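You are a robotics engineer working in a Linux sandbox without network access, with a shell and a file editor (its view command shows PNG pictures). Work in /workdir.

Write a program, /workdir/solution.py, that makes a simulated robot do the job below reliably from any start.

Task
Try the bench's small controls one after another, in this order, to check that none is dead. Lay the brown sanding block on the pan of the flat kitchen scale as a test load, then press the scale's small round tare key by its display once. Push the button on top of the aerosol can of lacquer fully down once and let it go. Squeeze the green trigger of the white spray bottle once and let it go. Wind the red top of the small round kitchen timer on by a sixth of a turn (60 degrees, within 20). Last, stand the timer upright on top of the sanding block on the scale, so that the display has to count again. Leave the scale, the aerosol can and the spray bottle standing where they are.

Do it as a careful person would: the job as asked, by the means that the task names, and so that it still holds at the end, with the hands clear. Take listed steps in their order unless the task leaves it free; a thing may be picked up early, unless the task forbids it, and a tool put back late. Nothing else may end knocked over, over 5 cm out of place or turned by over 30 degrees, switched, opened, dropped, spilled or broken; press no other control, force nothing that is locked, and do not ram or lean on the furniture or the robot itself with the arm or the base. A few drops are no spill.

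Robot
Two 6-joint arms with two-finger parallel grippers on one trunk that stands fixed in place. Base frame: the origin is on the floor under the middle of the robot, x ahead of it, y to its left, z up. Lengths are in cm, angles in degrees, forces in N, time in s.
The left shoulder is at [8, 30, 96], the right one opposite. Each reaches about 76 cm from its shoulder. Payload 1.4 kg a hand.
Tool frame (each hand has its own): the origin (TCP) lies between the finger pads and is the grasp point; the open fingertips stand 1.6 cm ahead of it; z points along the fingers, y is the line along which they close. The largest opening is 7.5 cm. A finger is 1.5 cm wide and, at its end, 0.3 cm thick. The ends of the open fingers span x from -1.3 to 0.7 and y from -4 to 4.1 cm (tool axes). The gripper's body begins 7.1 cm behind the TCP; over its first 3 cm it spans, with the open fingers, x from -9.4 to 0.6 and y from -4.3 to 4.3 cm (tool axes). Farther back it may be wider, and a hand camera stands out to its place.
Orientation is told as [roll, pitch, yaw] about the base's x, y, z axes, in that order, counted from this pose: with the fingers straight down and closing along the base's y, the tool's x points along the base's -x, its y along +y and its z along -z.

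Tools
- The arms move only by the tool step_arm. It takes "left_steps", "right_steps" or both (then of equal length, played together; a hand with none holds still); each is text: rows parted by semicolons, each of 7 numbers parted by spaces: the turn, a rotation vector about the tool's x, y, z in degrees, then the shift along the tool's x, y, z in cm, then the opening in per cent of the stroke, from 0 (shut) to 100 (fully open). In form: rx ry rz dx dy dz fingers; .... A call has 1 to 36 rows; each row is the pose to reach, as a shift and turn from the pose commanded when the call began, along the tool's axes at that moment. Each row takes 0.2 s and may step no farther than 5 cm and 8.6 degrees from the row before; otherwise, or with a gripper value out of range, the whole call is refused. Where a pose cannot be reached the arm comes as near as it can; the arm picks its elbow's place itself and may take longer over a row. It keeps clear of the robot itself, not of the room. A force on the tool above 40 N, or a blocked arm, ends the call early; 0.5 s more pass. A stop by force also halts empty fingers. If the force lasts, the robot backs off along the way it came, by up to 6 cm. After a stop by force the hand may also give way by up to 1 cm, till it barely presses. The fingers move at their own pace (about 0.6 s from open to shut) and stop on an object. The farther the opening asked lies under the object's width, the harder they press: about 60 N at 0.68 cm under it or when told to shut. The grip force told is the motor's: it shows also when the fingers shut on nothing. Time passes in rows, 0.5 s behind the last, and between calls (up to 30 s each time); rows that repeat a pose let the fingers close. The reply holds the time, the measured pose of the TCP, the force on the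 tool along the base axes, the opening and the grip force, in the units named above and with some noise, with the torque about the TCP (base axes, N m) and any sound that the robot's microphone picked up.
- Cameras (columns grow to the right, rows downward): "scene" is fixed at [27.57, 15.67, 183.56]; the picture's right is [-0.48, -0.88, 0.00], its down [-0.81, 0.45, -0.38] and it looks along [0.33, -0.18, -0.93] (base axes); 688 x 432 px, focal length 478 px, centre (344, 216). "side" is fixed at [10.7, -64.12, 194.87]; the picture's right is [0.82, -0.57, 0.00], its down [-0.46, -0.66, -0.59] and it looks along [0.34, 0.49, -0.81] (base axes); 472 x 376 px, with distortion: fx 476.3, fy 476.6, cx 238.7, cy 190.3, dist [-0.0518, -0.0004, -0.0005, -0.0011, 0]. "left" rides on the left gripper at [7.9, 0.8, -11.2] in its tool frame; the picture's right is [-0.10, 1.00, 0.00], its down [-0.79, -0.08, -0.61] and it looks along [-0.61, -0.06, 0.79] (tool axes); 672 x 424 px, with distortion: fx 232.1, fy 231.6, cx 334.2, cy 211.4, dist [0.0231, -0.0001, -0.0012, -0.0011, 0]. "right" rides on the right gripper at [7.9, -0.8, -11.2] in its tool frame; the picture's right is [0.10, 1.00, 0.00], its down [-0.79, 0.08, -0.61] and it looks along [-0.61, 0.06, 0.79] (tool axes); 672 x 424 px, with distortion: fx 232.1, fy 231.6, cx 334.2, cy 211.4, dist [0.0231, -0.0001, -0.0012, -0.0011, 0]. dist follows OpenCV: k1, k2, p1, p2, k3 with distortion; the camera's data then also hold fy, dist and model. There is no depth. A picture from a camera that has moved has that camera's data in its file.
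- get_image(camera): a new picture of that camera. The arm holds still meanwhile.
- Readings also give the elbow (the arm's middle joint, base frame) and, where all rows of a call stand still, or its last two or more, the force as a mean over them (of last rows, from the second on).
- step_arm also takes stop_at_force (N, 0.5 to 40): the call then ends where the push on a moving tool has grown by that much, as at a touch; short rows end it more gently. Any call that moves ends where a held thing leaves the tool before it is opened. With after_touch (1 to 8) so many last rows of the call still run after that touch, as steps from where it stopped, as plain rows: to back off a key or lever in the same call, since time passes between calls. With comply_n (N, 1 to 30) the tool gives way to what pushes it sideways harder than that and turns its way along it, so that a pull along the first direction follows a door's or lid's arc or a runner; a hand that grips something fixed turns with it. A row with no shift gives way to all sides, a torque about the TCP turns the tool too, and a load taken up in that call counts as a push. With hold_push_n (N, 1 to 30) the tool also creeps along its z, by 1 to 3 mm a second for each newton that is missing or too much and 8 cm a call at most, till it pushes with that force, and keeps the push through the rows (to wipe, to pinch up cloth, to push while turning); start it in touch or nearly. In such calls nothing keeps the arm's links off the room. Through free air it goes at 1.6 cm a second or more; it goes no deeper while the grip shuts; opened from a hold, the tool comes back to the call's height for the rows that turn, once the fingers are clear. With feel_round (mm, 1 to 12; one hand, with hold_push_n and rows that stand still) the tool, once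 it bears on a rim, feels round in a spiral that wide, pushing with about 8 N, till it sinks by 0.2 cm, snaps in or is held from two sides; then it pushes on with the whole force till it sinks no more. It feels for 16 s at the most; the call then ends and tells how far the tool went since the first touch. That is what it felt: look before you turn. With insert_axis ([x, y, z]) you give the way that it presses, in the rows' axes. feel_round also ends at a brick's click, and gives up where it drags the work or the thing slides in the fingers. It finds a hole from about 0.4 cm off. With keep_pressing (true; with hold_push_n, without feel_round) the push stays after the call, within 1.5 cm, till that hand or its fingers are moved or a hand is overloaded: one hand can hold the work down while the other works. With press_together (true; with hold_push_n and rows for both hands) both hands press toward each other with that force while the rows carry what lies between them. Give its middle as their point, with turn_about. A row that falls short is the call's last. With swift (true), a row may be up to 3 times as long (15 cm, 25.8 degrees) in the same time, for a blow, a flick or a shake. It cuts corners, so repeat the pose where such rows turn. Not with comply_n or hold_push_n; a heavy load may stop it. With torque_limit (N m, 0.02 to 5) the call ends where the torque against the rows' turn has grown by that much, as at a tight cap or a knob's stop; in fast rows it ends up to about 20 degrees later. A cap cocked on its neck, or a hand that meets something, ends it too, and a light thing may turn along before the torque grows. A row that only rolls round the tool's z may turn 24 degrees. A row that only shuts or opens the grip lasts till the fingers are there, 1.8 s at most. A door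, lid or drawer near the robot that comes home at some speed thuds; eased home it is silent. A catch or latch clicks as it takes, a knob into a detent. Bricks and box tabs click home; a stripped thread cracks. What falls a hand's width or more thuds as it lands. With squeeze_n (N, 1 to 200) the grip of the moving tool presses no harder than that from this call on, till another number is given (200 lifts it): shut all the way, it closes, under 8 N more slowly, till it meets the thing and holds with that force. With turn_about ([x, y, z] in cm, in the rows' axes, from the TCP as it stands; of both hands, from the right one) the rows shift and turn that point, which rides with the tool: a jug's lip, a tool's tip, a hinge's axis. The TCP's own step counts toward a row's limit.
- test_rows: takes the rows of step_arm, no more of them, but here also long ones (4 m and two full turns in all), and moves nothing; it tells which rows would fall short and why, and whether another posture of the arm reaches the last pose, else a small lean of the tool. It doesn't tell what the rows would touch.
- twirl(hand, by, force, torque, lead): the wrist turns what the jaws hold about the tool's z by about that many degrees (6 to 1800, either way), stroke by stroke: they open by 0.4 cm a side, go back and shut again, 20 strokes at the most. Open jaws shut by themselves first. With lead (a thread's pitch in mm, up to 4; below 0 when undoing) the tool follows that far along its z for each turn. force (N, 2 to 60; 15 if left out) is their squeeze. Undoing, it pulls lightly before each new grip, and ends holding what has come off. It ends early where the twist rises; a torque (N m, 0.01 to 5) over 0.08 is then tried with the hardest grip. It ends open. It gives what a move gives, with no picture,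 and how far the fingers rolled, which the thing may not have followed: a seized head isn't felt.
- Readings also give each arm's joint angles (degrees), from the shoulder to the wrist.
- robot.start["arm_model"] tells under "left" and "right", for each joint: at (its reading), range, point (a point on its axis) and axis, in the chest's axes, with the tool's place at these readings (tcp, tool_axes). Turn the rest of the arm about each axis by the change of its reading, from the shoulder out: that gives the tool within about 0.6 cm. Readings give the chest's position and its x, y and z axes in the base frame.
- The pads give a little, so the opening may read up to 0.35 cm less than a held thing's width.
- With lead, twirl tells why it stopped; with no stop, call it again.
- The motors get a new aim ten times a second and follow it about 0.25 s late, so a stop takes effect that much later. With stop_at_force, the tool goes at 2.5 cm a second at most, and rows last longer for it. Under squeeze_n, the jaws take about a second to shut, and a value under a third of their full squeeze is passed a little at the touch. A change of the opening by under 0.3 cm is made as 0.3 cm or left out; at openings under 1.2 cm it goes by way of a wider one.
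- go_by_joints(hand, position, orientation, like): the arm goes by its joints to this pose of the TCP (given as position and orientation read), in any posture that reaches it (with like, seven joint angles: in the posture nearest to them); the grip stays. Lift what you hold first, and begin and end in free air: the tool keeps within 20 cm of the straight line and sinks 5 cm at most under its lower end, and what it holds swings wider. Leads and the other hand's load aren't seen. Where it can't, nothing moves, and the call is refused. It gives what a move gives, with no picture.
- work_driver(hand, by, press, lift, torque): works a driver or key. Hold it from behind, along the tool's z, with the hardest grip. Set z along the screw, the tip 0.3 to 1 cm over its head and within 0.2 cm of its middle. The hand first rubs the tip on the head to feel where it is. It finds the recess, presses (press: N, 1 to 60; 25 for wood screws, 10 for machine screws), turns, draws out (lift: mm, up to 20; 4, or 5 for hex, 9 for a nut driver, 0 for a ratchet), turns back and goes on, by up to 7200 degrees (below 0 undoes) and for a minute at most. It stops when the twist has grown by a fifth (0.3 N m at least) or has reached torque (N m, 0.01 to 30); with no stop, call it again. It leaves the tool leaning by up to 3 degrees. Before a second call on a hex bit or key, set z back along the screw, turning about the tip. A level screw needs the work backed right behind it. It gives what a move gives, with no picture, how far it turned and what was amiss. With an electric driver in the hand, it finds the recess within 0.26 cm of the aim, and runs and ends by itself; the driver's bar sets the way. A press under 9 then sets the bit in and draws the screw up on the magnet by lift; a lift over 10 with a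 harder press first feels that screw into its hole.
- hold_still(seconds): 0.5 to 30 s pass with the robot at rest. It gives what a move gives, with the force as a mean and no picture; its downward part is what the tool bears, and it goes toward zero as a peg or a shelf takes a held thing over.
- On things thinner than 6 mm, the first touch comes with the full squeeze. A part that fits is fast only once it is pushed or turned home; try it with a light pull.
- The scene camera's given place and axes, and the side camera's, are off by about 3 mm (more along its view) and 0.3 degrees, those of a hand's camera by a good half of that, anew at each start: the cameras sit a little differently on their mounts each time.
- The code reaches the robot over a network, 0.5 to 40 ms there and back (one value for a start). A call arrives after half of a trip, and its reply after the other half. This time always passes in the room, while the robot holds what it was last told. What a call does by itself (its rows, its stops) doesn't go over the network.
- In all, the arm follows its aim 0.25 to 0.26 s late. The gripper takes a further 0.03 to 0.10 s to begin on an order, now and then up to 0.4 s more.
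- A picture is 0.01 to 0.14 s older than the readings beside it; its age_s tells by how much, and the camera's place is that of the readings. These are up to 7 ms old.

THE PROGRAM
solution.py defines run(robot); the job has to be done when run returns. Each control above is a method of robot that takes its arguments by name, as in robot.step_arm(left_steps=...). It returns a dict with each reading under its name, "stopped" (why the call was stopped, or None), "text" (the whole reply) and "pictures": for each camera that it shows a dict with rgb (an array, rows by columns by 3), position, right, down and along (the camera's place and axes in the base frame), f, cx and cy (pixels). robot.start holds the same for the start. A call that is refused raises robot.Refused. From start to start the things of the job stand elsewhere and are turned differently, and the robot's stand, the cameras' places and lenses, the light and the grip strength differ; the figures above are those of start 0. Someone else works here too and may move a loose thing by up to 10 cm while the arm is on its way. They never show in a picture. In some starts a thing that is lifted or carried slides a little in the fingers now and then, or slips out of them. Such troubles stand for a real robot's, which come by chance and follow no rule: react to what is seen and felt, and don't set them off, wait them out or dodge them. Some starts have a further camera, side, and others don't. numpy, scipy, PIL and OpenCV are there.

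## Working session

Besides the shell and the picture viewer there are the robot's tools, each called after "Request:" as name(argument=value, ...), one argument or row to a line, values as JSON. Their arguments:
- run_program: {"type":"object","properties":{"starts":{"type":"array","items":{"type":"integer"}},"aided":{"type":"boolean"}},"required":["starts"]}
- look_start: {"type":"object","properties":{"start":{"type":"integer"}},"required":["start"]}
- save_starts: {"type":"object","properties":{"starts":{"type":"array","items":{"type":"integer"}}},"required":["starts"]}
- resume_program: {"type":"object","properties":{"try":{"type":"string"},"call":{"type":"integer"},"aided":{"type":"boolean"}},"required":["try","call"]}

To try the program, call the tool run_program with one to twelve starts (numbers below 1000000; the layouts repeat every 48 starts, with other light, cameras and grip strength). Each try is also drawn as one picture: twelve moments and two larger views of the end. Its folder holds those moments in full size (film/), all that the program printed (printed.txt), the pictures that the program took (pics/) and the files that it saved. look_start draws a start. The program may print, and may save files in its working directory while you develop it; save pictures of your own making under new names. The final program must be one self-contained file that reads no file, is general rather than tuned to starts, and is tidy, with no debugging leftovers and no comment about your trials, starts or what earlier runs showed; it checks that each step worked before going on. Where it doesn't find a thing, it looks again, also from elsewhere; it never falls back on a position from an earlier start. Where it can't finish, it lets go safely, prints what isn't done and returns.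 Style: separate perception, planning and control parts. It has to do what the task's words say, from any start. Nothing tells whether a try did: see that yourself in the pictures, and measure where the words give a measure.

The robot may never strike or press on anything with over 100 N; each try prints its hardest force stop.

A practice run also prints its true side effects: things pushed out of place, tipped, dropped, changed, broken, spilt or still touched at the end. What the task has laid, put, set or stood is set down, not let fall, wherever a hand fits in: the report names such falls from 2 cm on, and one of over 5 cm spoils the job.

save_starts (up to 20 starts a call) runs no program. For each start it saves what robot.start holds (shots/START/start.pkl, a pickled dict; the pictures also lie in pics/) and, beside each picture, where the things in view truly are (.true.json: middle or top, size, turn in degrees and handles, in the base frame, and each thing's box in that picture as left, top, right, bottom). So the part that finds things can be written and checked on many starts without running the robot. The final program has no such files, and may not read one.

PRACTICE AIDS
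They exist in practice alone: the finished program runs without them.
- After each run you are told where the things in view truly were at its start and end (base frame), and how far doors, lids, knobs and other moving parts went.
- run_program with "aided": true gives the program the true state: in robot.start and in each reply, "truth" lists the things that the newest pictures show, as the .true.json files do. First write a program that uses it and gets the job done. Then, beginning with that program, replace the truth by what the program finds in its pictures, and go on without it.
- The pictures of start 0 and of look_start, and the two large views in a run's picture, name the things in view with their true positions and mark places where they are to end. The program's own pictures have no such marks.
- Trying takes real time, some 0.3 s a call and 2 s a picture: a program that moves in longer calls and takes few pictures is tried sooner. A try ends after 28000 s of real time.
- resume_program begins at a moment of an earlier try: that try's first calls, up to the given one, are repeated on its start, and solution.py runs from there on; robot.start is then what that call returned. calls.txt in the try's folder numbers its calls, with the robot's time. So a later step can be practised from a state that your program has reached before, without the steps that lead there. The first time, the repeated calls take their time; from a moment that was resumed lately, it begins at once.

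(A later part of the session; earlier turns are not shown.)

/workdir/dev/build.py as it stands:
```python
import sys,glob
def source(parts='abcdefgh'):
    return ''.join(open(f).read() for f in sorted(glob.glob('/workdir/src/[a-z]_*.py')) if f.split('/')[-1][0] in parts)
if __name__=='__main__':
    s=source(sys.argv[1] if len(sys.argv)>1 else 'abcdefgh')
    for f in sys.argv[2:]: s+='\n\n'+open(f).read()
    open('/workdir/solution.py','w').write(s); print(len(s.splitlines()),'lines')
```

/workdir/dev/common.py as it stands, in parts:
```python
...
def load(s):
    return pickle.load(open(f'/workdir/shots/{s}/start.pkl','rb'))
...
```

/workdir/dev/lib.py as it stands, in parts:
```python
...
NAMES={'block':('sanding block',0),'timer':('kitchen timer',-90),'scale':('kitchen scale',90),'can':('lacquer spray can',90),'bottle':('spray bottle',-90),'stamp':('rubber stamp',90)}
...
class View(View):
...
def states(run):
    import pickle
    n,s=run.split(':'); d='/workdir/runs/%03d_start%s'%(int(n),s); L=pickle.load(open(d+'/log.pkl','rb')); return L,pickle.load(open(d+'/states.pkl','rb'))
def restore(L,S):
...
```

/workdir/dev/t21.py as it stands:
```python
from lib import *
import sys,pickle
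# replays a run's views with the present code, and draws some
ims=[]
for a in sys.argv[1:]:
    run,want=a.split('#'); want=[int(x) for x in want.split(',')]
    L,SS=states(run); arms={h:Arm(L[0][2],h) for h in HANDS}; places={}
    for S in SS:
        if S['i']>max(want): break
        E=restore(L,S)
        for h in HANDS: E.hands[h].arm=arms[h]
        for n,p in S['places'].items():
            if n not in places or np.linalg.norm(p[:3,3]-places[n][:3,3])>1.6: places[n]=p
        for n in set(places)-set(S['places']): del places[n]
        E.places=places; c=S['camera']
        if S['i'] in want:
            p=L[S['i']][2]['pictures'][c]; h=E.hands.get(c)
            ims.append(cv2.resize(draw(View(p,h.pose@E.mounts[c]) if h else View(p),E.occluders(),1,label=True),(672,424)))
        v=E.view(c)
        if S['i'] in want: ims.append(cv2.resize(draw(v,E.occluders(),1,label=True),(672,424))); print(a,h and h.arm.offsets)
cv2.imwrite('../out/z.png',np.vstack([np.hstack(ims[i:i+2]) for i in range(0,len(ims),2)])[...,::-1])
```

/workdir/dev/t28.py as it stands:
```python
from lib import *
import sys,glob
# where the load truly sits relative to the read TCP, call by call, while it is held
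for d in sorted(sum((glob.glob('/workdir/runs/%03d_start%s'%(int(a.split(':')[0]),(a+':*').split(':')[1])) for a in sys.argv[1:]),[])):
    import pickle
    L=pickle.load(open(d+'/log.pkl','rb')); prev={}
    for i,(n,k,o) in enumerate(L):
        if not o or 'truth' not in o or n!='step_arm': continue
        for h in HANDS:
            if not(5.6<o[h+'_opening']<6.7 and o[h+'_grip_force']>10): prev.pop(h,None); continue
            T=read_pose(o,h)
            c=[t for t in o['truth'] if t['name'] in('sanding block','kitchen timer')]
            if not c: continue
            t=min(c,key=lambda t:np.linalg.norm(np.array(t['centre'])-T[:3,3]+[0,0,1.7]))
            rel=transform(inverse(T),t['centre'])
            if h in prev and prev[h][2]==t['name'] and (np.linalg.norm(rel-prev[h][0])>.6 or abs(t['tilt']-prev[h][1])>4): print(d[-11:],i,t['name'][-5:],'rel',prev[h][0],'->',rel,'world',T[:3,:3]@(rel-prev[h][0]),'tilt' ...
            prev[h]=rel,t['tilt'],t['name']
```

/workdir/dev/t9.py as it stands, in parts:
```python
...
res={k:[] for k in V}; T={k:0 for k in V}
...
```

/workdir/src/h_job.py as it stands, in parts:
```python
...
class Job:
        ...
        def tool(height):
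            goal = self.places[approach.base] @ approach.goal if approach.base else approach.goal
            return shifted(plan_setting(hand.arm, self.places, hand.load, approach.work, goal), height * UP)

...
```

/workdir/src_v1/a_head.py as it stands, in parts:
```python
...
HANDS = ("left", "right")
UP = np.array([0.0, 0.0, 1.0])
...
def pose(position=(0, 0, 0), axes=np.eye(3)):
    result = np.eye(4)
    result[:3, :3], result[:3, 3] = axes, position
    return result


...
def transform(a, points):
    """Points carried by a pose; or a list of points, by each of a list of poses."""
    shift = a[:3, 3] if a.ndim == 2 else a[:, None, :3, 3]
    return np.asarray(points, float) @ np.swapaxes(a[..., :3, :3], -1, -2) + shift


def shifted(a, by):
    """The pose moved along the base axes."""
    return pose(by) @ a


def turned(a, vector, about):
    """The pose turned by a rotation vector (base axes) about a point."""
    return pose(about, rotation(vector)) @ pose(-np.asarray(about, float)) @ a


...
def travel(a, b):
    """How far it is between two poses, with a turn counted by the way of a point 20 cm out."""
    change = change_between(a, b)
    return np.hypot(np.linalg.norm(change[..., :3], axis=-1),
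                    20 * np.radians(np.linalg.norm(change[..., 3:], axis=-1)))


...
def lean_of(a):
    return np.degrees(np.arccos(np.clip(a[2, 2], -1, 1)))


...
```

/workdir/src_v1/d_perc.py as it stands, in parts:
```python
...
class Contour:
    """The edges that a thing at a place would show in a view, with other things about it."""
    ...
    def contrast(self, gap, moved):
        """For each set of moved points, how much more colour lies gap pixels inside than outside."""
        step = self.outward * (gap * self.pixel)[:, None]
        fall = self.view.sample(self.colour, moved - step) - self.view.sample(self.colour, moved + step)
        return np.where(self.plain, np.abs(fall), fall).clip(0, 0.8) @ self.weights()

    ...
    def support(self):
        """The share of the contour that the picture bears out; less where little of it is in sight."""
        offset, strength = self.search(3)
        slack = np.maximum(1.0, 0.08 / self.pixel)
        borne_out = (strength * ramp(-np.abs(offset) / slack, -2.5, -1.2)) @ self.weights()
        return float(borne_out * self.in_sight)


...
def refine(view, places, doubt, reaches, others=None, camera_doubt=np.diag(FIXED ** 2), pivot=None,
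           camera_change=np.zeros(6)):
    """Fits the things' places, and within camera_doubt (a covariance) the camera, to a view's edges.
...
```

```bash
cd /workdir/dev; export OMP_NUM_THREADS=1; python3 t28.py 21 22 23 24 25 26 30 2>&1 | cut -c1-220; tail -40 ../runs/030_start35/out.txt | cut -c1-230
```

```text
/022_start2 97 timer rel [ 0.97 -0.2   2.13] -> [1.03 0.58 2.06] world [0.33 0.71 0.02] tilt 0 1 z 88.4 open 6.12 37.6
/023_start0 87 timer rel [3.97 0.22 3.51] -> [ 3.6  -0.24  3.73] world [ 0.12 -0.61  0.09] tilt 0 0 z 81.7 open 6.01 35.5
/023_start0 99 timer rel [2.48 0.11 1.53] -> [2.57 0.75 1.33] world [-0.    0.67  0.04] tilt 1 0 z 88.6 open 6.08 35.9
023_start13 27 block rel [ 1.21 -0.87  2.37] -> [ 1.31 -0.36  2.06] world [-0.35  0.45  0.2 ] tilt 0 0 z 85.2 open 6.11 38.4
023_start13 84 timer rel [ 2.18 -0.09  1.67] -> [2.33 0.75 1.98] world [ 0.38  0.77 -0.32] tilt 1 0 z 88.1 open 6.11 40.9
/024_start2 90 timer rel [ 1.57 -0.04  2.06] -> [1.51 0.74 2.02] world [0.31 0.73 0.05] tilt 1 4 z 88.4 open 6.08 38.0
/024_start3 96 timer rel [ 3.17 -0.2   0.61] -> [ 2.87 -0.74  0.71] world [-0.05 -0.59  0.2 ] tilt 0 1 z 81.8 open 6.08 35.3
/024_start5 115 timer rel [2.35 0.06 1.92] -> [2.43 0.78 2.16] world [ 0.5   0.54 -0.2 ] tilt 1 1 z 88.4 open 6.12 35.1
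025_start10 86 timer rel [3.74 0.64 3.95] -> [ 3.98 -0.18  3.86] world [-0.73 -0.44 -0.12] tilt 0 0 z 81.7 open 6.05 34.9
025_start10 97 timer rel [2.88 0.49 3.51] -> [ 3.12 -0.12  3.37] world [-0.59 -0.3  -0.07] tilt 0 0 z 81.7 open 6.1 34.8
025_start10 110 timer rel [3.24 0.5  3.97] -> [ 3.45 -0.32  3.82] world [-0.75 -0.42 -0.05] tilt 0 0 z 81.7 open 6.08 36.3
025_start10 120 timer rel [3.58 0.47 3.8 ] -> [ 3.75 -0.11  3.8 ] world [-0.46 -0.38 -0.13] tilt 0 0 z 81.7 open 6.05 35.5
025_start10 134 timer rel [3.98 0.54 3.9 ] -> [ 4.26 -0.04  3.87] world [-0.39 -0.48 -0.17] tilt 0 0 z 81.7 open 6.02 34.4
025_start10 147 timer rel [3.79 0.52 3.95] -> [ 3.99 -0.08  3.88] world [-0.35 -0.52 -0.08] tilt 0 0 z 81.7 open 6.05 35.8
025_start10 173 timer rel [1.52 0.09 1.84] -> [1.54 0.81 1.9 ] world [ 0.27  0.67 -0.08] tilt 0 1 z 88.2 open 6.13 35.6
025_start11 23 block rel [1.67 0.38 1.61] -> [2.29 0.78 2.6 ] world [ 0.31  0.22 -1.18] tilt 0 7 z 84.6 open 6.06 39.4
025_start11 26 block rel [2.33 0.8  2.6 ] -> [2.45 0.79 2.39] world [-0.21  0.1   0.07] tilt 6 0 z 83.3 open 6.06 39.6
025_start16 25 block rel [0.84 1.8  1.14] -> [0.41 0.97 0.97] world [ 0.56 -0.7   0.34] tilt 0 1 z 85.8 open 6.14 36.0
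025_start17 92 timer rel [2.13 0.31 1.71] -> [ 2.87 -0.14  1.77] world [-0.63 -0.08 -0.6 ] tilt 0 0 z 81.7 open 6.02 33.5
025_start17 109 timer rel [2.47 0.36 1.27] -> [ 2.67 -0.16  0.86] world [-0.66 -0.17  0.11] tilt 0 0 z 81.7 open 6.06 36.3
025_start17 121 timer rel [2.3  0.35 1.66] -> [ 2.48 -0.12  1.27] world [-0.61 -0.15  0.12] tilt 0 0 z 81.7 open 6.08 35.8
025_start17 148 timer rel [ 1.41  0.28 -0.27] -> [ 1.36 -0.24  0.05] world [ 0.06 -0.55 -0.24] tilt 1 0 z 88.2 open 6.08 35.8
025_start18 71 timer rel [2.77 0.25 4.38] -> [ 2.91 -0.33  4.24] world [-0.36 -0.5   0.02] tilt 0 0 z 81.7 open 6.08 35.9
025_start18 96 timer rel [ 1.82 -0.27  1.86] -> [2.12 0.42 1.92] world [ 0.2   0.69 -0.21] tilt 1 0 z 88.4 open 6.1 35.2
025_start19 23 block rel [ 2.62 -0.08  0.97] -> [2.01 0.08 1.04] world [-0.08  0.5   0.37] tilt 0 0 z 85.8 open 6.12 35.5
025_start19 71 timer rel [4.2  0.37 2.96] -> [ 4.45 -0.19  2.57] world [-0.72 -0.13  0.  ] tilt 0 0 z 81.7 open 6.1 31.9
025_start19 81 timer rel [4.15 0.45 3.3 ] -> [ 4.36 -0.18  2.85] world [-0.78 -0.16  0.06] tilt 0 0 z 81.7 open 6.08 32.9
025_start19 98 timer rel [4.4  0.59 3.03] -> [ 4.53 -0.19  2.49] world [-0.9  -0.27  0.17] tilt 0 1 z 81.8 open 6.1 31.8
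025_start19 113 timer rel [3.77 0.56 2.77] -> [ 3.86 -0.01  2.44] world [-0.49 -0.43  0.1 ] tilt 0 1 z 81.8 open 6.1 32.8
025_start19 125 timer rel [3.97 0.63 3.24] -> [4.29 0.01 2.86] world [-0.67 -0.42 -0.05] tilt 0 0 z 81.7 open 6.1 35.6
/025_start9 25 block rel [2.74 1.18 2.87] -> [2.94 1.98 2.99] world [ 0.08  0.77 -0.3 ] tilt 0 0 z 86.4 open 6.12 36.6
/025_start9 80 timer rel [5.56 0.57 2.9 ] -> [ 5.22 -0.17  2.87] world [-0.35 -0.67  0.28] tilt 0 0 z 81.7 open 6.07 36.4
/025_start9 95 timer rel [5.2  0.45 3.32] -> [ 4.94 -0.34  3.15] world [-0.5  -0.63  0.28] tilt 0 0 z 81.7 open 6.1 36.2
/025_start9 107 timer rel [5.32 0.33 3.62] -> [ 4.9  -0.39  3.41] world [-0.41 -0.62  0.44] tilt 0 1 z 81.8 open 6.07 36.3
/025_start9 120 timer rel [3.83 0.21 2.26] -> [3.99 1.61 2.3 ] world [ 0.41  1.34 -0.21] tilt 0 0 z 88.5 open 6.1 35.6
026_start21 24 block rel [4.34 0.11 1.55] -> [3.1  0.97 1.87] world [-0.94  1.2   0.27] tilt 1 1 z 85.4 open 6.1 35.9
026_start24 121 timer rel [1.96 0.05 1.77] -> [1.88 0.69 1.8 ] world [0.2  0.62 0.04] tilt 0 0 z 88.5 open 6.14 35.3
026_start25 67 timer rel [1.75 0.02 2.66] -> [2.18 0.23 3.1 ] world [ 0.06  0.18 -0.62] tilt 0 0 z 81.7 open 6.09 34.6
026_start25 113 timer rel [ 0.7  -0.04  0.79] -> [ 0.88 -0.78  0.7 ] world [-0.3  -0.72 -0.01] tilt 1 0 z 88.5 open 6.12 35.3
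026_start26 89 timer rel [ 2.81 -0.21  3.69] -> [ 2.43 -0.51  4.06] world [ 0.25 -0.55 -0.06] tilt 0 0 z 81.7 open 6.03 38.5
026_start26 105 timer rel [ 3.46 -0.16  3.89] -> [ 2.97 -0.42  4.13] world [ 0.29 -0.52  0.11] tilt 0 1 z 81.8 open 6.09 38.5
026_start26 122 timer rel [2.92 0.   3.79] -> [ 3.14 -0.49  4.19] world [-0.21 -0.44 -0.46] tilt 0 1 z 81.7 open 6.03 36.2
026_start26 171 timer rel [ 1.72 -0.2   1.87] -> [1.52 0.62 1.94] world [0.24 0.81 0.04] tilt 0 1 z 88.5 open 6.09 39.2
026_start28 108 timer rel [ 0.54 -0.43  1.77] -> [ 0.3  -0.4   1.45] world [0.04 0.04 0.41] tilt 0 12 z 85.4 open 6.12 35.9
030_start24 24 block rel [1.81 0.27 1.93] -> [2.07 0.79 2.17] world [ 0.17  0.48 -0.36] tilt 0 2 z 85.2 open 6.11 33.9
030_start29 25 block rel [ 2.93 -0.24  2.07] -> [2.13 0.04 2.19] world [-0.03  0.77  0.38] tilt 0 1 z 86.4 open 6.1 36.0
030_start29 69 timer rel [3.77 0.88 4.03] -> [4.19 0.1  3.48] world [-1.02 -0.17  0.06] tilt 0 0 z 81.7 open 6.1 32.3
030_start29 82 timer rel [4.   0.78 3.87] -> [4.46 0.1  3.17] world [-1.07  0.16  0.07] tilt 0 0 z 81.7 open 6.08 32.5
030_start29 97 timer rel [3.88 0.81 4.17] -> [4.26 0.42 3.81] world [-0.65 -0.1  -0.02] tilt 0 0 z 81.7 open 6.08 32.4
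030_start29 110 timer rel [3.95 0.88 4.03] -> [4.41 0.43 3.66] world [-0.7  -0.19 -0.13] tilt 0 0 z 81.7 open 6.1 32.4
030_start29 121 timer rel [2.49 0.91 2.26] -> [2.27 1.51 2.58] world [ 0.56  0.44 -0.07] tilt 1 0 z 88.5 open 6.1 32.1
030_start30 30 block rel [ 1.12 -1.49  2.97] -> [ 1.36 -1.01  2.58] world [-0.41  0.47  0.2 ] tilt 0 0 z 85.3 open 6.08 34.8
030_start30 74 timer rel [3.95 0.5  3.85] -> [ 4.22 -0.21  3.21] world [-0.97 -0.04  0.17] tilt 0 0 z 81.7 open 6.05 35.2
030_start30 85 timer rel [3.93 0.4  3.9 ] -> [ 4.2  -0.25  3.41] world [-0.85 -0.07  0.08] tilt 0 0 z 81.7 open 6.05 34.6
030_start30 98 timer rel [4.07 0.34 3.74] -> [ 4.31 -0.3   3.21] world [-0.85 -0.07  0.12] tilt 0 0 z 81.7 open 6.08 35.4
030_start30 109 timer rel [3.78 0.43 3.86] -> [ 4.   -0.29  3.31] world [-0.92 -0.12  0.15] tilt 0 1 z 81.8 open 6.08 34.4
030_start30 173 timer rel [2.41 0.49 1.76] -> [2.21 1.05 2.04] world [ 0.51  0.41 -0.06] tilt 1 1 z 87.8 open 6.08 32.9
030_start32 147 timer rel [ 2.09 -0.03  2.16] -> [1.78 0.76 2.15] world [0.34 0.75 0.18] tilt 1 0 z 88.6 open 6.11 36.4
030_start33 26 block rel [1.34 0.04 2.11] -> [0.67 0.25 2.15] world [-0.17  0.52  0.44] tilt 0 1 z 85.7 open 6.11 36.8
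030_start35 25 block rel [ 2.34 -0.48  2.15] -> [1.63 0.02 2.14] world [-0.5   0.64  0.32] tilt 0 0 z 85.6 open 6.12 32.5
030_start35 106 timer rel [1.38 0.15 1.32] -> [3.44 0.27 2.7 ] world [-0.61  0.18 -2.4 ] tilt 0 1 z 81.8 open 6.02 30.6
030_start37 24 block rel [1.4  0.19 1.04] -> [1.53 0.7  1.35] world [ 0.36  0.38 -0.31] tilt 0 0 z 85.3 open 6.12 35.6
030_start38 156 timer rel [2.75 0.19 1.05] -> [ 2.14 -0.1   0.86] world [ 0.28 -0.25  0.59] tilt 0 1 z 81.8 open 6.12 35.7
030_start38 180 timer rel [2.99 0.31 1.11] -> [2.45 0.02 1.07] world [ 0.34 -0.23  0.45] tilt 0 0 z 81.7 open 6.08 35.8
030_start39 80 timer rel [ 2.89 -0.46  0.98] -> [ 2.53 -0.63  1.63] world [ 0.39 -0.62 -0.18] tilt 0 0 z 81.7 open 6.07 33.8
030_start39 95 timer rel [ 2.89 -0.46  1.13] -> [ 2.5  -0.52  1.66] world [ 0.44 -0.5  -0.08] tilt 0 0 z 81.7 open 6.1 35.1
030_start39 108 timer rel [ 3.08 -0.43  1.06] -> [ 2.7  -0.52  1.62] world [ 0.42 -0.53 -0.11] tilt 0 0 z 81.7 open 6.1 35.5
030_start39 121 timer rel [ 3.03 -0.38  1.13] -> [ 2.63 -0.55  1.63] world [ 0.36 -0.56 -0.05] tilt 0 0 z 81.7 open 6.07 35.4
195.7 #98 dial 6.0 bl[51.8, -4.9, 83.3]|-90,0 ti[65.6, 10.6, 81.7]|-70,0 65.0 -0.0 -0.0 -0.0
195.7 #98 set_fingers (7.5,) 7.49 T bl[51.8, -4.9, 83.3]|-90,0 ti[65.6, 10.6, 81.7]|-70,0 65.0 -0.0 -0.0 -0.0
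199.0 #99 follow l 2 (66.3,10.8,90.2 az-22 t52) lag [-0.1  0.1 -0.5 -0.   0.5  0. ]
199.0 #99 wind_timer ========== DONE
200.7 #100 follow l 1 (66.2,10.6,89.9 az-18 t51) lag [ 0.1 -0.1  0.3 -0.1 -0.3  0.1]
200.7 #100 set_fingers (7.5,) 7.49 T bl[51.8, -4.9, 83.3]|-90,0 ti[65.6, 10.6, 81.7]|-70,0 64.5 -0.0 -0.0 -0.0
200.7 #101 view left sc0.64 ti0.68 d=[ 0.1  0.1  0.  -0.  -0.1  0.1]
200.7 #101 look ok ti(66.1,10.5,80.0|1)  T bl[51.8, -4.9, 83.3]|-90,0 ti[65.6, 10.6, 81.7]|-70,0 64.5 -0.0 -0.0 -0.0
202.4 #102 follow l 1 (66.1,10.5,89.9 az-18 t51) lag [-0.1  0.1 -0.3  0.1  0.4  0.2]
202.4 #102 settle [-0.11  0.06 -0.26  0.05  0.39  0.15]
205.9 #103 follow l 1 (66.1,10.5,83.4 az-18 t40) lag [-0.  -0.   0.1  0.1 -0.3  0.2]
205.9 #103 settle [-0.02 -0.04  0.11  0.1  -0.26  0.23]
205.9 #104 view left sc0.86 ti0.71 d=[ 0.   0.1 -0.  -0.   0.   0.1]
205.9 #104 look ok ti(66.2,10.5,80.0|1)  T bl[51.8, -4.9, 83.3]|-90,0 ti[65.6, 10.6, 81.7]|-70,0 64.0 -0.0 -0.0 -0.0
208.4 #105 set_fingers (0,) 6.12 T bl[51.8, -4.9, 83.3]|-90,0 ti[65.6, 10.6, 81.7]|-70,0 63.9 -0.0 -0.0 -0.0
210.8 #106 follow l 1 (66.1,10.6,85.4 az-18 t39) lag [ 0.2 -0.1  0.7  0.1 -0.7  0.1]
216.5 #107 follow l 2 (51.9,-4.8,90.3 az-20 t40) lag [ 0.   0.1 -0.5  0.1  0.4  0.2]
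217.8 #108 settle [-0.12  0.03 -0.14  0.25  0.29 -0.02]
217.8 #109 view left sc0.65 ca0.42 bo0.79 bl0.01 ti0.16 d=[ 0.   0.2 -0.4  0.6  0.   0.3] load ti(51.9,-4.7,86.3|0)
217.8 #110 view scene sc0.71 ca0.55 bo0.75 st0.86
217.8 #111 view side sc0.53 ca0.78 bo0.90 st0.99 bl0.00 ti0.33
217.8 #111 search block bl(47.0,-9.7,81.8|124)
217.8 #111 look NO bl(47.0,-9.7,81.8|124)  T bl[46.8, -9.9, 83.3]|-56,0 ti[50.5, -4.4, 85.8]|-74,1 62.6 -0.0 -0.0 -0.0
224.6 #112 follow l 2 (46.9,-9.7,90.3 az4 t40) lag [-0.  -0.   0.3 -0.2 -0.2  0. ]
224.6 #112 settle [-0.01 -0.05  0.31 -0.19 -0.22  0.02]
224.6 #113 view left sc0.73 ca0.65 bo0.89 bl0.72 ti0.17 d=[-0.1  0.   0.   0.   0.3 -0.3] load ti(46.9,-9.7,87.1|24)
224.6 #113 look ok bl(46.6,-10.2,81.8|125)  T bl[46.4, -10.4, 83.3]|-53,0 ti[45.7, -9.9, 86.6]|-50,1 61.7 -0.0 -0.0 -0.0
228.2 #114 follow l 2 (46.5,-10.2,87.9 az5 t40) lag [ 0.8 -0.   2.5 -0.1 -3.7  0.4]
230.3 #115 set_fingers (7.5,) 7.49 T bl[46.4, -10.4, 83.3]|-53,0 ti[46.2, -10.5, 86.5]|-47,0 63.0 -0.0 -0.0 -0.0
234.0 #116 follow l 2 (46.5,-10.3,94.4 az5 t51) lag [-0.1  0.  -0.6  0.7  0.5 -0.1]
234.0 #117 view left ca0.70 bo0.77 bl0.92 ti0.79 d=[-0.1 -0.   0.1 -0.   0.2 -0.3]
234.0 #117 look ok ti(47.1,-10.3,84.8|25)  T bl[46.4, -10.4, 83.3]|-53,0 ti[46.2, -10.5, 86.5]|-47,0 62.6 -0.0 -0.0 -0.0
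240.8 #118 follow l 1 (32.0,36.0,108.0 az-22 t43) lag [ 0.   0.1 -0.3  0.1  0.5 -0. ]
240.8 #119 view scene sc0.92 ca0.55 bo0.70 st0.88 bl0.94 ti0.92
240.8 #120 view side sc0.74 ca0.80 bo0.90 st0.99 bl0.98 ti0.77
240.8 #121 view left sc0.95 ca0.74 bo0.54 st0.73 bl0.96 ti0.86 d=[ 0.2  0.3  0.2  0.1 -0.6  0.8]
240.8 #122 view right sc0.83 ca0.41 bo0.90 st0.82 bl0.96 ti0.73 d=[ 0.1 -0.   0.2  0.1 -0.6 -0.3]
240.8 #122 survey sc(50.4,-4.9,80.0|0) ca(60.2,-22.9,80.0|0) bo(45.5,-30.8,80.0|-3) st(43.3,20.1,80.0|179) bl(46.7,-10.3,81.8|127) ti(46.5,-10.4,84.8|25)
240.8 #122 stand_timer ========== DONE
240.8 #122 cpu 23.504356939
```

```bash
cd /workdir/runs; grep -H -E "TROUBLE|STOP|thud" */out.txt | cut -c1-260 | tail -50
```

```text
022_start1/out.txt:213.6 #102 TROUBLE Failure('the left arm was stopped (stopped in row 4 (left hand): the arm was blocked; the commanded pose is now the measured one)') bl[56.9, 4.7, 83.3]|-10,0 ti[72.0, 24.2, 81.7]|-56,0 1.0 -0.0 -0.0 -0.0
022_start1/out.txt:215.8 #103 TROUBLE Failure('there is no free way') bl[56.9, 4.7, 83.3]|-10,0 ti[72.0, 24.2, 81.7]|-56,0 0.9 -0.0 -0.0 -0.0
022_start1/out.txt:215.8 #103 TROUBLE Failure('there is no free way') bl[56.9, 4.7, 83.3]|-10,0 ti[72.0, 24.2, 81.7]|-56,0 0.9 -0.0 -0.0 -0.0
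022_start1/out.txt:215.8 #103 TROUBLE Failure('there is no free way') bl[56.9, 4.7, 83.3]|-10,0 ti[72.0, 24.2, 81.7]|-56,0 0.9 -0.0 -0.0 -0.0
022_start1/out.txt:215.8 #103 TROUBLE Failure('there is no free way') bl[56.9, 4.7, 83.3]|-10,0 ti[72.0, 24.2, 81.7]|-56,0 0.9 -0.0 -0.0 -0.0
022_start7/out.txt:282.8 #145 STOP stopped in row 4 (left hand): the arm was blocked; the commanded pose is now the measured one
022_start7/out.txt:283.5 #146 TROUBLE Failure('the left arm was stopped (stopped in row 4 (left hand): the arm was blocked; the commanded pose is now the measured one)') bl[55.1, 5.9, 83.3]|-11,0 ti[69.8, 20.9, 81.7]|-27,0 1.4 -0.0 -0.0 -0.0
022_start7/out.txt:285.4 #147 TROUBLE Failure('there is no free way') bl[55.1, 5.9, 83.3]|-11,0 ti[69.8, 20.9, 81.7]|-27,0 1.1 -0.0 -0.0 -0.0
022_start7/out.txt:285.4 #147 TROUBLE Failure('there is no free way') bl[55.1, 5.9, 83.3]|-11,0 ti[69.8, 20.9, 81.7]|-27,0 1.1 -0.0 -0.0 -0.0
022_start7/out.txt:285.4 #147 TROUBLE Failure('there is no free way') bl[55.1, 5.9, 83.3]|-11,0 ti[69.8, 20.9, 81.7]|-27,0 1.1 -0.0 -0.0 -0.0
022_start7/out.txt:285.4 #147 TROUBLE Failure('there is no free way') bl[55.1, 5.9, 83.3]|-11,0 ti[69.8, 20.9, 81.7]|-27,0 1.1 -0.0 -0.0 -0.0
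024_start3/out.txt: 37.9 #23 STOP stopped in row 5 (left hand): the held thing left the tool; the commanded pose is now the measured one
024_start3/out.txt: 38.7 #24 TROUBLE Failure('the left arm was stopped (stopped in row 5 (left hand): the held thing left the tool; the commanded pose is now the measured one)') bl[47.9, 8.6, 81.5]|179,0 ti[63.6, 9.6, 81.7]|-100,0 0.0 -0.0 -0.0 -0.0
025_start10/out.txt: 92.4 #44 STOP stopped in row 16 (right hand): the arm was blocked (hand on something outside); the commanded pose is now the measured one
025_start10/out.txt: 93.2 #45 TROUBLE Failure('the right arm was stopped (stopped in row 16 (right hand): the arm was blocked (hand on something outside); the commanded pose is now the measured one)') bl[57.3, -0.1, 83.3]|-10,0 ti[62.9, 13.7, 81.7]|178,0 0.0 -
025_start11/out.txt: 43.2 #25 TROUBLE Failure('the pose is out of reach') bl[57.1, -5.0, 84.0]|150,6 ti[57.1, 23.1, 81.7]|43,0 0.0 -0.0 -0.0 -0.0
025_start11/out.txt:151.3 #73 STOP stopped in row 16 (right hand): the arm was blocked (hand on something outside); the commanded pose is now the measured one
025_start11/out.txt:152.0 #74 TROUBLE Failure('the right arm was stopped (stopped in row 16 (right hand): the arm was blocked (hand on something outside); the commanded pose is now the measured one)') bl[57.0, -4.9, 83.3]|150,0 ti[57.1, 23.1, 81.7]|43,0 0.0 -0
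025_start15/out.txt:116.7 #64 STOP stopped in row 17 (left hand): the arm was blocked (hand on something outside); the commanded pose is now the measured one
025_start15/out.txt:117.5 #65 TROUBLE Failure('the left arm was stopped (stopped in row 17 (left hand): the arm was blocked (hand on something outside); the commanded pose is now the measured one)') bl[51.8, 4.6, 83.3]|169,0 ti[60.7, 27.2, 81.7]|56,0 0.0 -0.0 
025_start16/out.txt: 94.6 #45 STOP stopped in row 16 (right hand): the arm was blocked (hand on something outside); the commanded pose is now the measured one
025_start16/out.txt: 95.3 #46 TROUBLE Failure('the right arm was stopped (stopped in row 16 (right hand): the arm was blocked (hand on something outside); the commanded pose is now the measured one)') bl[51.8, -5.1, 83.3]|19,0 ti[58.0, 15.8, 81.7]|-49,0 0.0 -0
025_start17/out.txt: 98.2 #45 STOP stopped in row 16 (right hand): the arm was blocked (hand on something outside); the commanded pose is now the measured one
025_start17/out.txt: 98.9 #46 TROUBLE Failure('the right arm was stopped (stopped in row 16 (right hand): the arm was blocked (hand on something outside); the commanded pose is now the measured one)') bl[61.1, -0.4, 83.3]|171,0 ti[67.6, 30.1, 81.7]|8,0 0.0 -0.
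025_start18/out.txt: 89.6 #45 STOP stopped in row 16 (right hand): the arm was blocked (hand on something outside); the commanded pose is now the measured one
025_start18/out.txt: 90.3 #46 TROUBLE Failure('the right arm was stopped (stopped in row 16 (right hand): the arm was blocked (hand on something outside); the commanded pose is now the measured one)') bl[56.6, 0.2, 83.3]|-100,0 ti[61.9, 24.5, 81.7]|-72,0 0.0 -
025_start19/out.txt: 86.7 #41 STOP stopped in row 17 (right hand): the arm was blocked (hand on something outside); the commanded pose is now the measured one
025_start19/out.txt: 87.5 #42 TROUBLE Failure('the right arm was stopped (stopped in row 17 (right hand): the arm was blocked (hand on something outside); the commanded pose is now the measured one)') bl[56.8, 0.3, 83.3]|-100,0 ti[68.4, 14.9, 81.7]|125,0 0.0 -
025_start21/out.txt: 42.2 #25 STOP stopped in row 6 (right hand): the held thing left the tool; the commanded pose is now the measured one
025_start21/out.txt: 42.9 #26 TROUBLE Failure('the right arm was stopped (stopped in row 6 (right hand): the held thing left the tool; the commanded pose is now the measured one)') bl[42.9, 14.3, 81.5]|-89,0 ti[59.2, 27.6, 81.7]|-100,0 0.0 -0.0 -0.0 -0.0
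025_start21/out.txt:187.7 #88 STOP stopped in row 17 (left hand): the arm was blocked (hand on something outside); the commanded pose is now the measured one
025_start21/out.txt:188.5 #89 TROUBLE Failure('the left arm was stopped (stopped in row 17 (left hand): the arm was blocked (hand on something outside); the commanded pose is now the measured one)') bl[51.9, -0.1, 83.3]|-60,0 ti[59.2, 27.6, 81.7]|-100,0 0.0 -0
025_start21/out.txt:218.7 #108 TROUBLE Failure('cannot get a clear sight of the bottle') bl[51.9, -0.1, 83.3]|-60,0 ti[59.2, 27.6, 81.7]|-100,0 0.0 -0.0 -0.0 -0.0
025_start21/out.txt:242.2 #125 TROUBLE Failure('cannot get a clear sight of the bottle') bl[51.9, -0.1, 83.3]|-60,0 ti[59.2, 27.6, 81.7]|-100,0 0.0 -0.0 -0.0 -0.0
025_start21/out.txt:268.1 #142 TROUBLE Failure('cannot get a clear sight of the bottle') bl[51.9, -0.1, 83.3]|-60,0 ti[59.2, 27.6, 81.7]|-100,0 0.0 -0.0 -0.0 -0.0
025_start21/out.txt:294.6 #159 TROUBLE Failure('cannot get a clear sight of the bottle') bl[51.9, -0.1, 83.3]|-60,0 ti[59.2, 27.6, 81.7]|-100,0 0.0 -0.0 -0.0 -0.0
025_start21/out.txt:320.3 #176 TROUBLE Failure('cannot get a clear sight of the bottle') bl[51.9, -0.1, 83.3]|-60,0 ti[59.2, 27.6, 81.7]|-100,0 0.0 -0.0 -0.0 -0.0
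025_start22/out.txt: 83.8 #41 STOP stopped in row 16 (right hand): the arm was blocked (hand on something outside); the commanded pose is now the measured one
025_start22/out.txt: 84.5 #42 TROUBLE Failure('the right arm was stopped (stopped in row 16 (right hand): the arm was blocked (hand on something outside); the commanded pose is now the measured one)') bl[61.9, -4.9, 83.3]|10,0 ti[67.2, 23.1, 81.7]|-127,0 0.0 -
025_start23/out.txt: 93.9 #45 STOP stopped in row 16 (right hand): the arm was blocked (hand on something outside); the commanded pose is now the measured one
025_start23/out.txt: 94.7 #46 TROUBLE Failure('the right arm was stopped (stopped in row 16 (right hand): the arm was blocked (hand on something outside); the commanded pose is now the measured one)') bl[62.2, -0.1, 83.3]|169,0 ti[70.9, 21.4, 81.7]|151,0 0.0 -
025_start6/out.txt:102.3 #49 STOP stopped in row 17 (right hand): the arm was blocked (hand on something outside); the commanded pose is now the measured one
025_start6/out.txt:103.1 #50 TROUBLE Failure('the right arm was stopped (stopped in row 17 (right hand): the arm was blocked (hand on something outside); the commanded pose is now the measured one)') bl[57.4, -4.9, 83.3]|-20,0 ti[61.3, 16.0, 81.7]|-33,0 0.0 -0
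025_start6/out.txt:232.0 #108 STOP stopped in row 10 (left hand): the held thing left the tool; the commanded pose is now the measured one
025_start6/out.txt:232.7 #109 TROUBLE Failure('the left arm was stopped (stopped in row 10 (left hand): the held thing left the tool; the commanded pose is now the measured one)') bl[57.4, -4.9, 83.3]|-20,0 ti[60.6, 11.4, 81.7]|-95,0 65.0 -0.0 -0.0 -0.0
025_start9/out.txt: 96.4 #48 STOP stopped in row 16 (right hand): the arm was blocked (hand on something outside); the commanded pose is now the measured one
025_start9/out.txt: 97.1 #49 TROUBLE Failure('the right arm was stopped (stopped in row 16 (right hand): the arm was blocked (hand on something outside); the commanded pose is now the measured one)') bl[63.2, -0.1, 83.3]|-11,0 ti[69.6, 26.1, 81.7]|-135,0 0.0 -
026_start24/out.txt:123.1 #60 STOP stopped in row 4 (right hand): the held thing left the tool; the commanded pose is now the measured one
026_start24/out.txt:123.8 #61 TROUBLE Failure('the right arm was stopped (stopped in row 4 (right hand): the held thing left the tool; the commanded pose is now the measured one)') bl[62.4, -0.1, 83.3]|-20,0 ti[64.9, 28.5, 81.7]|-61,0 0.0 -0.0 -0.0 -0.0
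030_start30/out.txt:283.6 #139 TROUBLE Failure('the fingers have missed the dial') bl[52.0, -4.8, 83.3]|0,0 ti[67.2, 12.8, 82.0]|-51,5 32.1 -0.0 -0.0 -0.0
```

```bash
cd /workdir/dev; export OMP_NUM_THREADS=1; python3 t21.py '30:35#109,113' '26:28#107,109' 2>&1 | tail; awk -v a=100 -v b=116 '{n=substr($2,2)+0} n>=a&&n<=b' ../runs/026_start28/out.txt | cut -c1-200
```

```text
30:35#109,113 [-0.03  0.08  0.11  1.08  1.67 -3.65]
30:35#109,113 [-0.06 -0.02  0.15  1.22  1.32 -3.9 ]
26:28#107,109 [-0.05  0.34  0.34 -3.59  1.32  0.63]
218.6 #100 follow l 1 (59.8,21.8,83.5 az0 t24) lag [ 0.  -0.   0.3 -0.3 -0.1  0.1]
218.6 #100 settle [ 0.01 -0.04  0.28 -0.31 -0.13  0.14]
218.6 #101 view left sc0.68 ti0.69 st0.74 bl0.66 d=[-0.1 -0.  -0.1  0.   0.2  0.2]
218.6 #101 look ok ti(59.7,21.8,80.0|0)  T bl[62.0, -5.6, 83.3]|-20,0 ti[59.9, 21.8, 81.7]|-45,0 65.8 -0.0 -0.0 -0.0
221.2 #102 set_fingers (0,) 6.12 T bl[62.0, -5.6, 83.3]|-20,0 ti[59.9, 21.7, 81.7]|-45,0 65.8 -0.0 -0.0 -0.0
223.1 #103 follow l 1 (59.8,21.7,85.4 az0 t24) lag [-0.1  0.1 -0.3 -0.2  0.5  0.2]
227.8 #104 follow l 2 (56.8,9.7,85.6 az-19 t24) lag [-0.1  0.1 -0.3  0.3  0.5  0.1]
230.5 #106 settle [ 0.02 -0.07 -0.35 -0.1  -0.23  0.02]
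230.5 #107 view left sc0.93 ca0.61 st0.79 bl0.92 ti0.62 d=[-0.2  0.3 -0.1  0.3  0.6 -0.2] load ti(58.5,9.1,79.1|-19 lean12)
230.5 #107 look ok   T bl[62.0, -5.6, 83.3]|-20,0 ti[57.0, 9.9, 83.2]|-65,0 65.8 -0.0 -0.0 -0.0
233.3 #108 follow l 1 (54.0,11.0,87.5 az-19 t36) lag [-0.1  0.  -0.4 -0.1  0.2 -0.1]
234.6 #109 settle [-0.05 -0.06  0.11  0.18  0.13 -0.09]
234.6 #110 view left sc0.95 ca0.60 bo0.73 st0.93 bl0.85 ti0.62 d=[ 0.1  0.   0.1 -0.1 -0.2  0.4] load ti(56.8,9.7,82.2|-19)
234.6 #110 look ok   T bl[62.0, -5.6, 83.3]|-20,0 ti[54.6, 10.7, 85.9]|-66,12 65.8 -0.0 -0.0 -0.0
238.1 #111 follow l 2 (54.0,11.0,85.1 az-19 t36) lag [-0.1  0.   0.1 -0.   0.1 -0.1]
240.3 #112 set_fingers (7.5,) 7.50 T bl[62.0, -5.6, 83.3]|-20,0 ti[55.4, 10.7, 81.7]|-62,0 65.4 -0.0 -0.0 -0.0
244.0 #113 follow l 2 (52.7,11.5,91.5 az-19 t48) lag [-0.  -0.1 -0.2  0.3  0.3 -0.3]
244.0 #114 view left sc0.91 ca0.60 bo0.62 st0.86 bl0.64 ti0.14 d=[ 0.1 -0.1  0.2  0.  -0.3 -0.3]
244.0 #115 view scene sc1.00 ca0.69 bo0.67 bl1.00 ti0.62
244.0 #116 view side sc0.79 ca0.74 bo0.76 st0.95 bl1.00 ti0.75
244.0 #116 search timer ti(55.7,10.6,80.0|0)
244.0 #116 look NO ti(55.7,10.6,80.0|0)  T bl[62.0, -5.6, 83.3]|-20,0 ti[55.4, 10.7, 81.7]|-62,0 64.9 -0.0 -0.0 -0.0
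```

View /workdir/out/z.png

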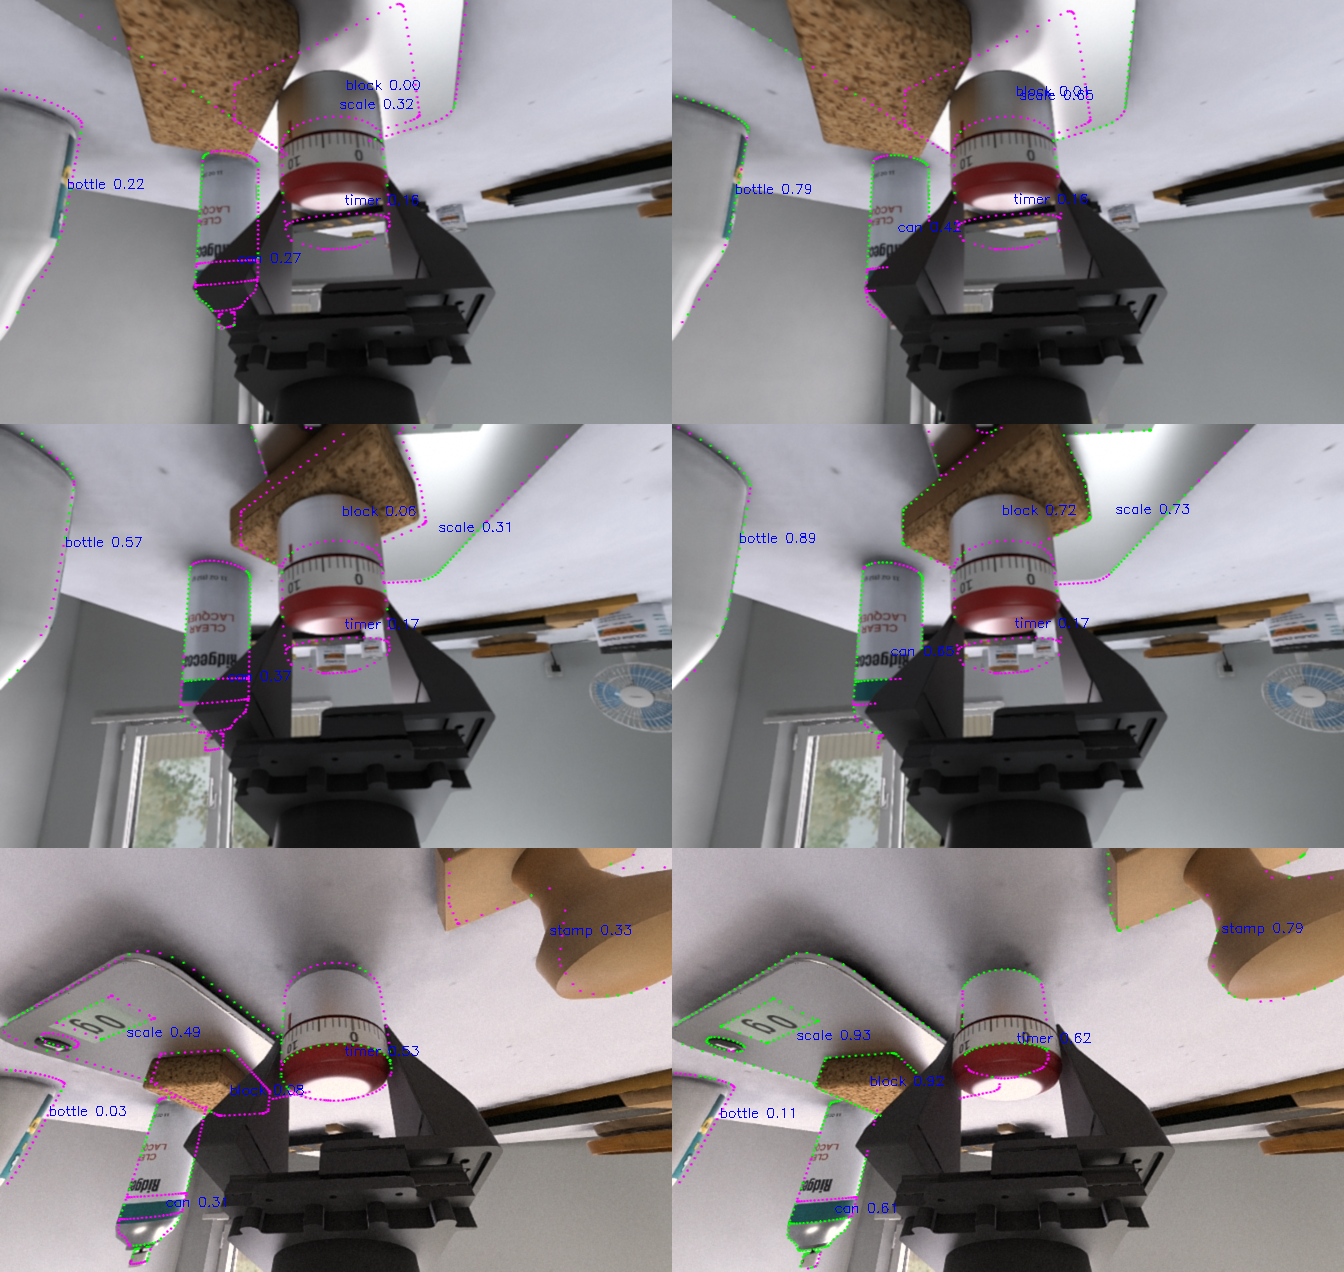

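```bash
cd /workdir/dev; export OMP_NUM_THREADS=1; cat > t29.py <<'E'
from lib import *
import sys,glob,pickle,time
HELD=np.array([.3,.3,.3,1.5,1.5,1.5])
for d in sorted(sum((glob.glob('/workdir/runs/%03d_start%s'%(int(a.split(':')[0]),(a+':*').split(':')[1])) for a in sys.argv[1:]),[])):
    L=pickle.load(open(d+'/log.pkl','rb')); SS=pickle.load(open(d+'/states.pkl','rb')); seen=set()
    for S in SS:
        c=S['camera']
        if c not in HANDS or not S['hands'][c]['load']: continue
        E=restore(L,S); h=E.hands[c]; name=h.load.name
        p=L[S['i']][2]['pictures'][c]
        balls=np.concatenate([x.balls() for x in E.hands.values()])
        view=View(p,h.pose@E.mounts[c],balls); tool=h.pose; exp=tool@h.load.place
        t0=time.time(); res=[]
        for slide,tip in itertools.product(np.arange(0,3.6,.7),(0,-12,12)):
            g=turned(shifted(exp,-slide*UP),tip*tool[:3,1],tool[:3,3])
            f=refine(view,{name:g},HELD,(10,6,4,3))[0][name]; C=Contour(view,name,f)
            res.append((C.support(),slide,tip,f,float(C.contrast(4,C.points[None])[0])))
        b=max(res[1:],key=lambda r:r[0]); far=max([r for r in res if travel(r[3],res[0][3])>1.5],key=lambda r:r[0])
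        t=S['truth'][NAMES[name][0]]; H={'block':1.5,'timer':1.7}[name]
        def dz(f): return transform(f,[0,0,H])[2]-t['centre'][2]
        print(d[-11:],S['i'],name[:2],'exp dz %.1f | stay s%.2f c%.2f dz%.1f l%d | far s%.2f c%.2f dz%.1f l%d | tilt %d'%(dz(exp),res[0][0],res[0][4],dz(res[0][3]),lean_of(res[0][3]),far[0],far[4],dz(far[3]),lean_of(far[3]),t['tilt']))
E
python3 t29.py 25:11 26 30 2>&1 | cut -c1-200
```

```text
025_start11 25 bl exp dz 1.1 | stay s0.31 c0.26 dz0.5 l1 | far s0.70 c0.50 dz-0.1 l5 | tilt 6
025_start11 54 bl exp dz -0.0 | stay s0.78 c0.61 dz-0.0 l0 | far s0.59 c0.45 dz0.6 l9 | tilt 0
025_start11 162 ti exp dz 0.4 | stay s0.70 c0.55 dz0.2 l0 | far s0.67 c0.47 dz0.9 l8 | tilt 1
025_start11 165 ti exp dz -0.1 | stay s0.70 c0.54 dz-0.3 l0 | far s0.65 c0.49 dz0.4 l9 | tilt 0
026_start11 38 bl exp dz 0.1 | stay s0.99 c0.76 dz0.1 l0 | far s0.76 c0.55 dz1.0 l13 | tilt 0
026_start11 145 ti exp dz 0.6 | stay s0.75 c0.54 dz0.4 l0 | far s0.70 c0.55 dz0.8 l7 | tilt 0
026_start11 147 ti exp dz 0.0 | stay s0.69 c0.48 dz-0.2 l0 | far s0.67 c0.49 dz0.4 l9 | tilt 2
026_start21 25 bl exp dz -0.0 | stay s1.00 c0.79 dz0.1 l1 | far s0.76 c0.64 dz-0.4 l9 | tilt 1
026_start21 96 ti exp dz 0.1 | stay s0.68 c0.45 dz0.2 l0 | far s0.68 c0.53 dz0.6 l6 | tilt 1
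026_start23 28 bl exp dz 0.1 | stay s0.98 c0.73 dz0.2 l1 | far s0.72 c0.53 dz-0.8 l10 | tilt 0
026_start23 228 ti exp dz 0.2 | stay s0.79 c0.65 dz0.2 l0 | far s0.79 c0.66 dz-0.3 l11 | tilt 0
026_start24 27 bl exp dz 0.3 | stay s0.98 c0.78 dz-0.1 l1 | far s0.78 c0.59 dz0.6 l8 | tilt 0
026_start24 123 ti exp dz 0.2 | stay s0.75 c0.63 dz0.1 l0 | far s0.68 c0.55 dz0.7 l9 | tilt 0
026_start25 26 bl exp dz 0.2 | stay s0.99 c0.75 dz0.2 l0 | far s0.74 c0.56 dz-0.6 l11 | tilt 0
026_start25 114 ti exp dz 0.0 | stay s0.69 c0.49 dz0.0 l0 | far s0.70 c0.53 dz0.6 l8 | tilt 0
026_start26 27 bl exp dz -0.0 | stay s0.96 c0.77 dz-0.1 l0 | far s0.75 c0.59 dz-0.8 l10 | tilt 0
026_start26 172 ti exp dz 0.3 | stay s0.67 c0.50 dz0.2 l0 | far s0.64 c0.53 dz0.8 l9 | tilt 1
026_start26 174 ti exp dz 0.1 | stay s0.66 c0.50 dz-0.0 l0 | far s0.67 c0.49 dz-0.5 l9 | tilt 0
026_start27 25 bl exp dz 0.1 | stay s0.93 c0.74 dz0.1 l0 | far s0.74 c0.58 dz-0.6 l9 | tilt 0
026_start27 148 ti exp dz 0.2 | stay s0.80 c0.55 dz0.1 l0 | far s0.79 c0.56 dz-0.2 l11 | tilt 0
026_start28 26 bl exp dz 0.2 | stay s0.84 c0.65 dz0.3 l1 | far s0.62 c0.45 dz-0.9 l12 | tilt 1
026_start28 107 ti exp dz 0.2 | stay s0.56 c0.43 dz0.0 l0 | far s0.64 c0.48 dz0.6 l7 | tilt 0
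026_start28 110 ti exp dz -2.1 | stay s0.70 c0.56 dz-2.2 l1 | far s0.45 c0.46 dz-2.1 l7 | tilt 12
026_start28 134 ti exp dz 0.0 | stay s0.73 c0.62 dz-0.1 l0 | far s0.68 c0.34 dz-0.8 l12 | tilt 1
030_start24 27 bl exp dz 0.5 | stay s0.98 c0.78 dz0.2 l1 | far s0.82 c0.62 dz0.8 l9 | tilt 2
030_start24 107 ti exp dz 0.2 | stay s0.70 c0.62 dz0.1 l0 | far s0.72 c0.66 dz-0.4 l12 | tilt 1
030_start29 27 bl exp dz -0.3 | stay s1.00 c0.80 dz-0.2 l0 | far s0.75 c0.63 dz-0.9 l11 | tilt 0
030_start29 122 ti exp dz 0.3 | stay s0.69 c0.61 dz0.3 l0 | far s0.69 c0.31 dz-0.7 l11 | tilt 0
030_start30 31 bl exp dz -0.1 | stay s0.87 c0.68 dz-0.2 l0 | far s0.67 c0.52 dz-0.9 l10 | tilt 0
030_start30 176 ti exp dz 0.4 | stay s0.78 c0.60 dz0.4 l1 | far s0.68 c0.55 dz1.0 l9 | tilt 0
030_start31 31 bl exp dz 0.1 | stay s0.99 c0.71 dz-0.0 l1 | far s0.76 c0.54 dz-0.6 l9 | tilt 1
030_start31 115 ti exp dz 0.1 | stay s0.67 c0.49 dz0.2 l0 | far s0.65 c0.47 dz-0.6 l11 | tilt 0
030_start32 26 bl exp dz 0.1 | stay s0.91 c0.70 dz-0.0 l0 | far s0.70 c0.58 dz-0.7 l4 | tilt 0
030_start32 148 ti exp dz 0.1 | stay s0.70 c0.49 dz0.1 l0 | far s0.70 c0.35 dz-0.8 l11 | tilt 0
030_start33 27 bl exp dz -0.2 | stay s0.96 c0.77 dz-0.2 l0 | far s0.73 c0.59 dz0.4 l8 | tilt 1
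030_start33 96 ti exp dz 0.2 | stay s0.66 c0.44 dz0.2 l0 | far s0.66 c0.50 dz0.8 l8 | tilt 0
030_start34 31 bl exp dz 0.3 | stay s0.92 c0.76 dz0.2 l0 | far s0.74 c0.56 dz-0.7 l11 | tilt 0
030_start34 146 ti exp dz 0.3 | stay s0.80 c0.64 dz0.3 l0 | far s0.77 c0.69 dz-0.1 l11 | tilt 0
030_start35 26 bl exp dz -0.1 | stay s1.00 c0.80 dz-0.1 l1 | far s0.73 c0.62 dz-0.7 l11 | tilt 0
030_start35 109 ti exp dz 2.6 | stay s0.40 c0.29 dz3.0 l1 | far s0.80 c0.63 dz0.2 l0 | tilt 1
030_start35 113 ti exp dz 2.2 | stay s0.42 c0.28 dz2.7 l0 | far s0.84 c0.66 dz-0.0 l1 | tilt 1
030_start36 27 bl exp dz -0.1 | stay s1.00 c0.80 dz-0.0 l0 | far s0.75 c0.63 dz-0.7 l11 | tilt 0
030_start36 117 ti exp dz 0.3 | stay s0.77 c0.58 dz0.2 l0 | far s0.71 c0.52 dz-0.1 l8 | tilt 0
030_start37 26 bl exp dz 0.5 | stay s0.80 c0.61 dz0.4 l0 | far s0.56 c0.43 dz-0.6 l11 | tilt 1
030_start37 107 ti exp dz 0.4 | stay s0.79 c0.63 dz0.5 l0 | far s0.74 c0.60 dz0.0 l10 | tilt 1
030_start38 28 bl exp dz 0.2 | stay s0.82 c0.64 dz0.1 l1 | far s0.66 c0.45 dz-0.9 l11 | tilt 0
030_start38 207 ti exp dz 0.1 | stay s0.73 c0.53 dz0.1 l0 | far s0.81 c0.66 dz-0.3 l12 | tilt 0
030_start39 30 bl exp dz -0.2 | stay s0.99 c0.78 dz-0.2 l0 | far s0.75 c0.62 dz-0.7 l9 | tilt 1
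030_start39 177 ti exp dz 0.0 | stay s0.78 c0.64 dz0.1 l0 | far s0.65 c0.60 dz-0.5 l12 | tilt 0
```

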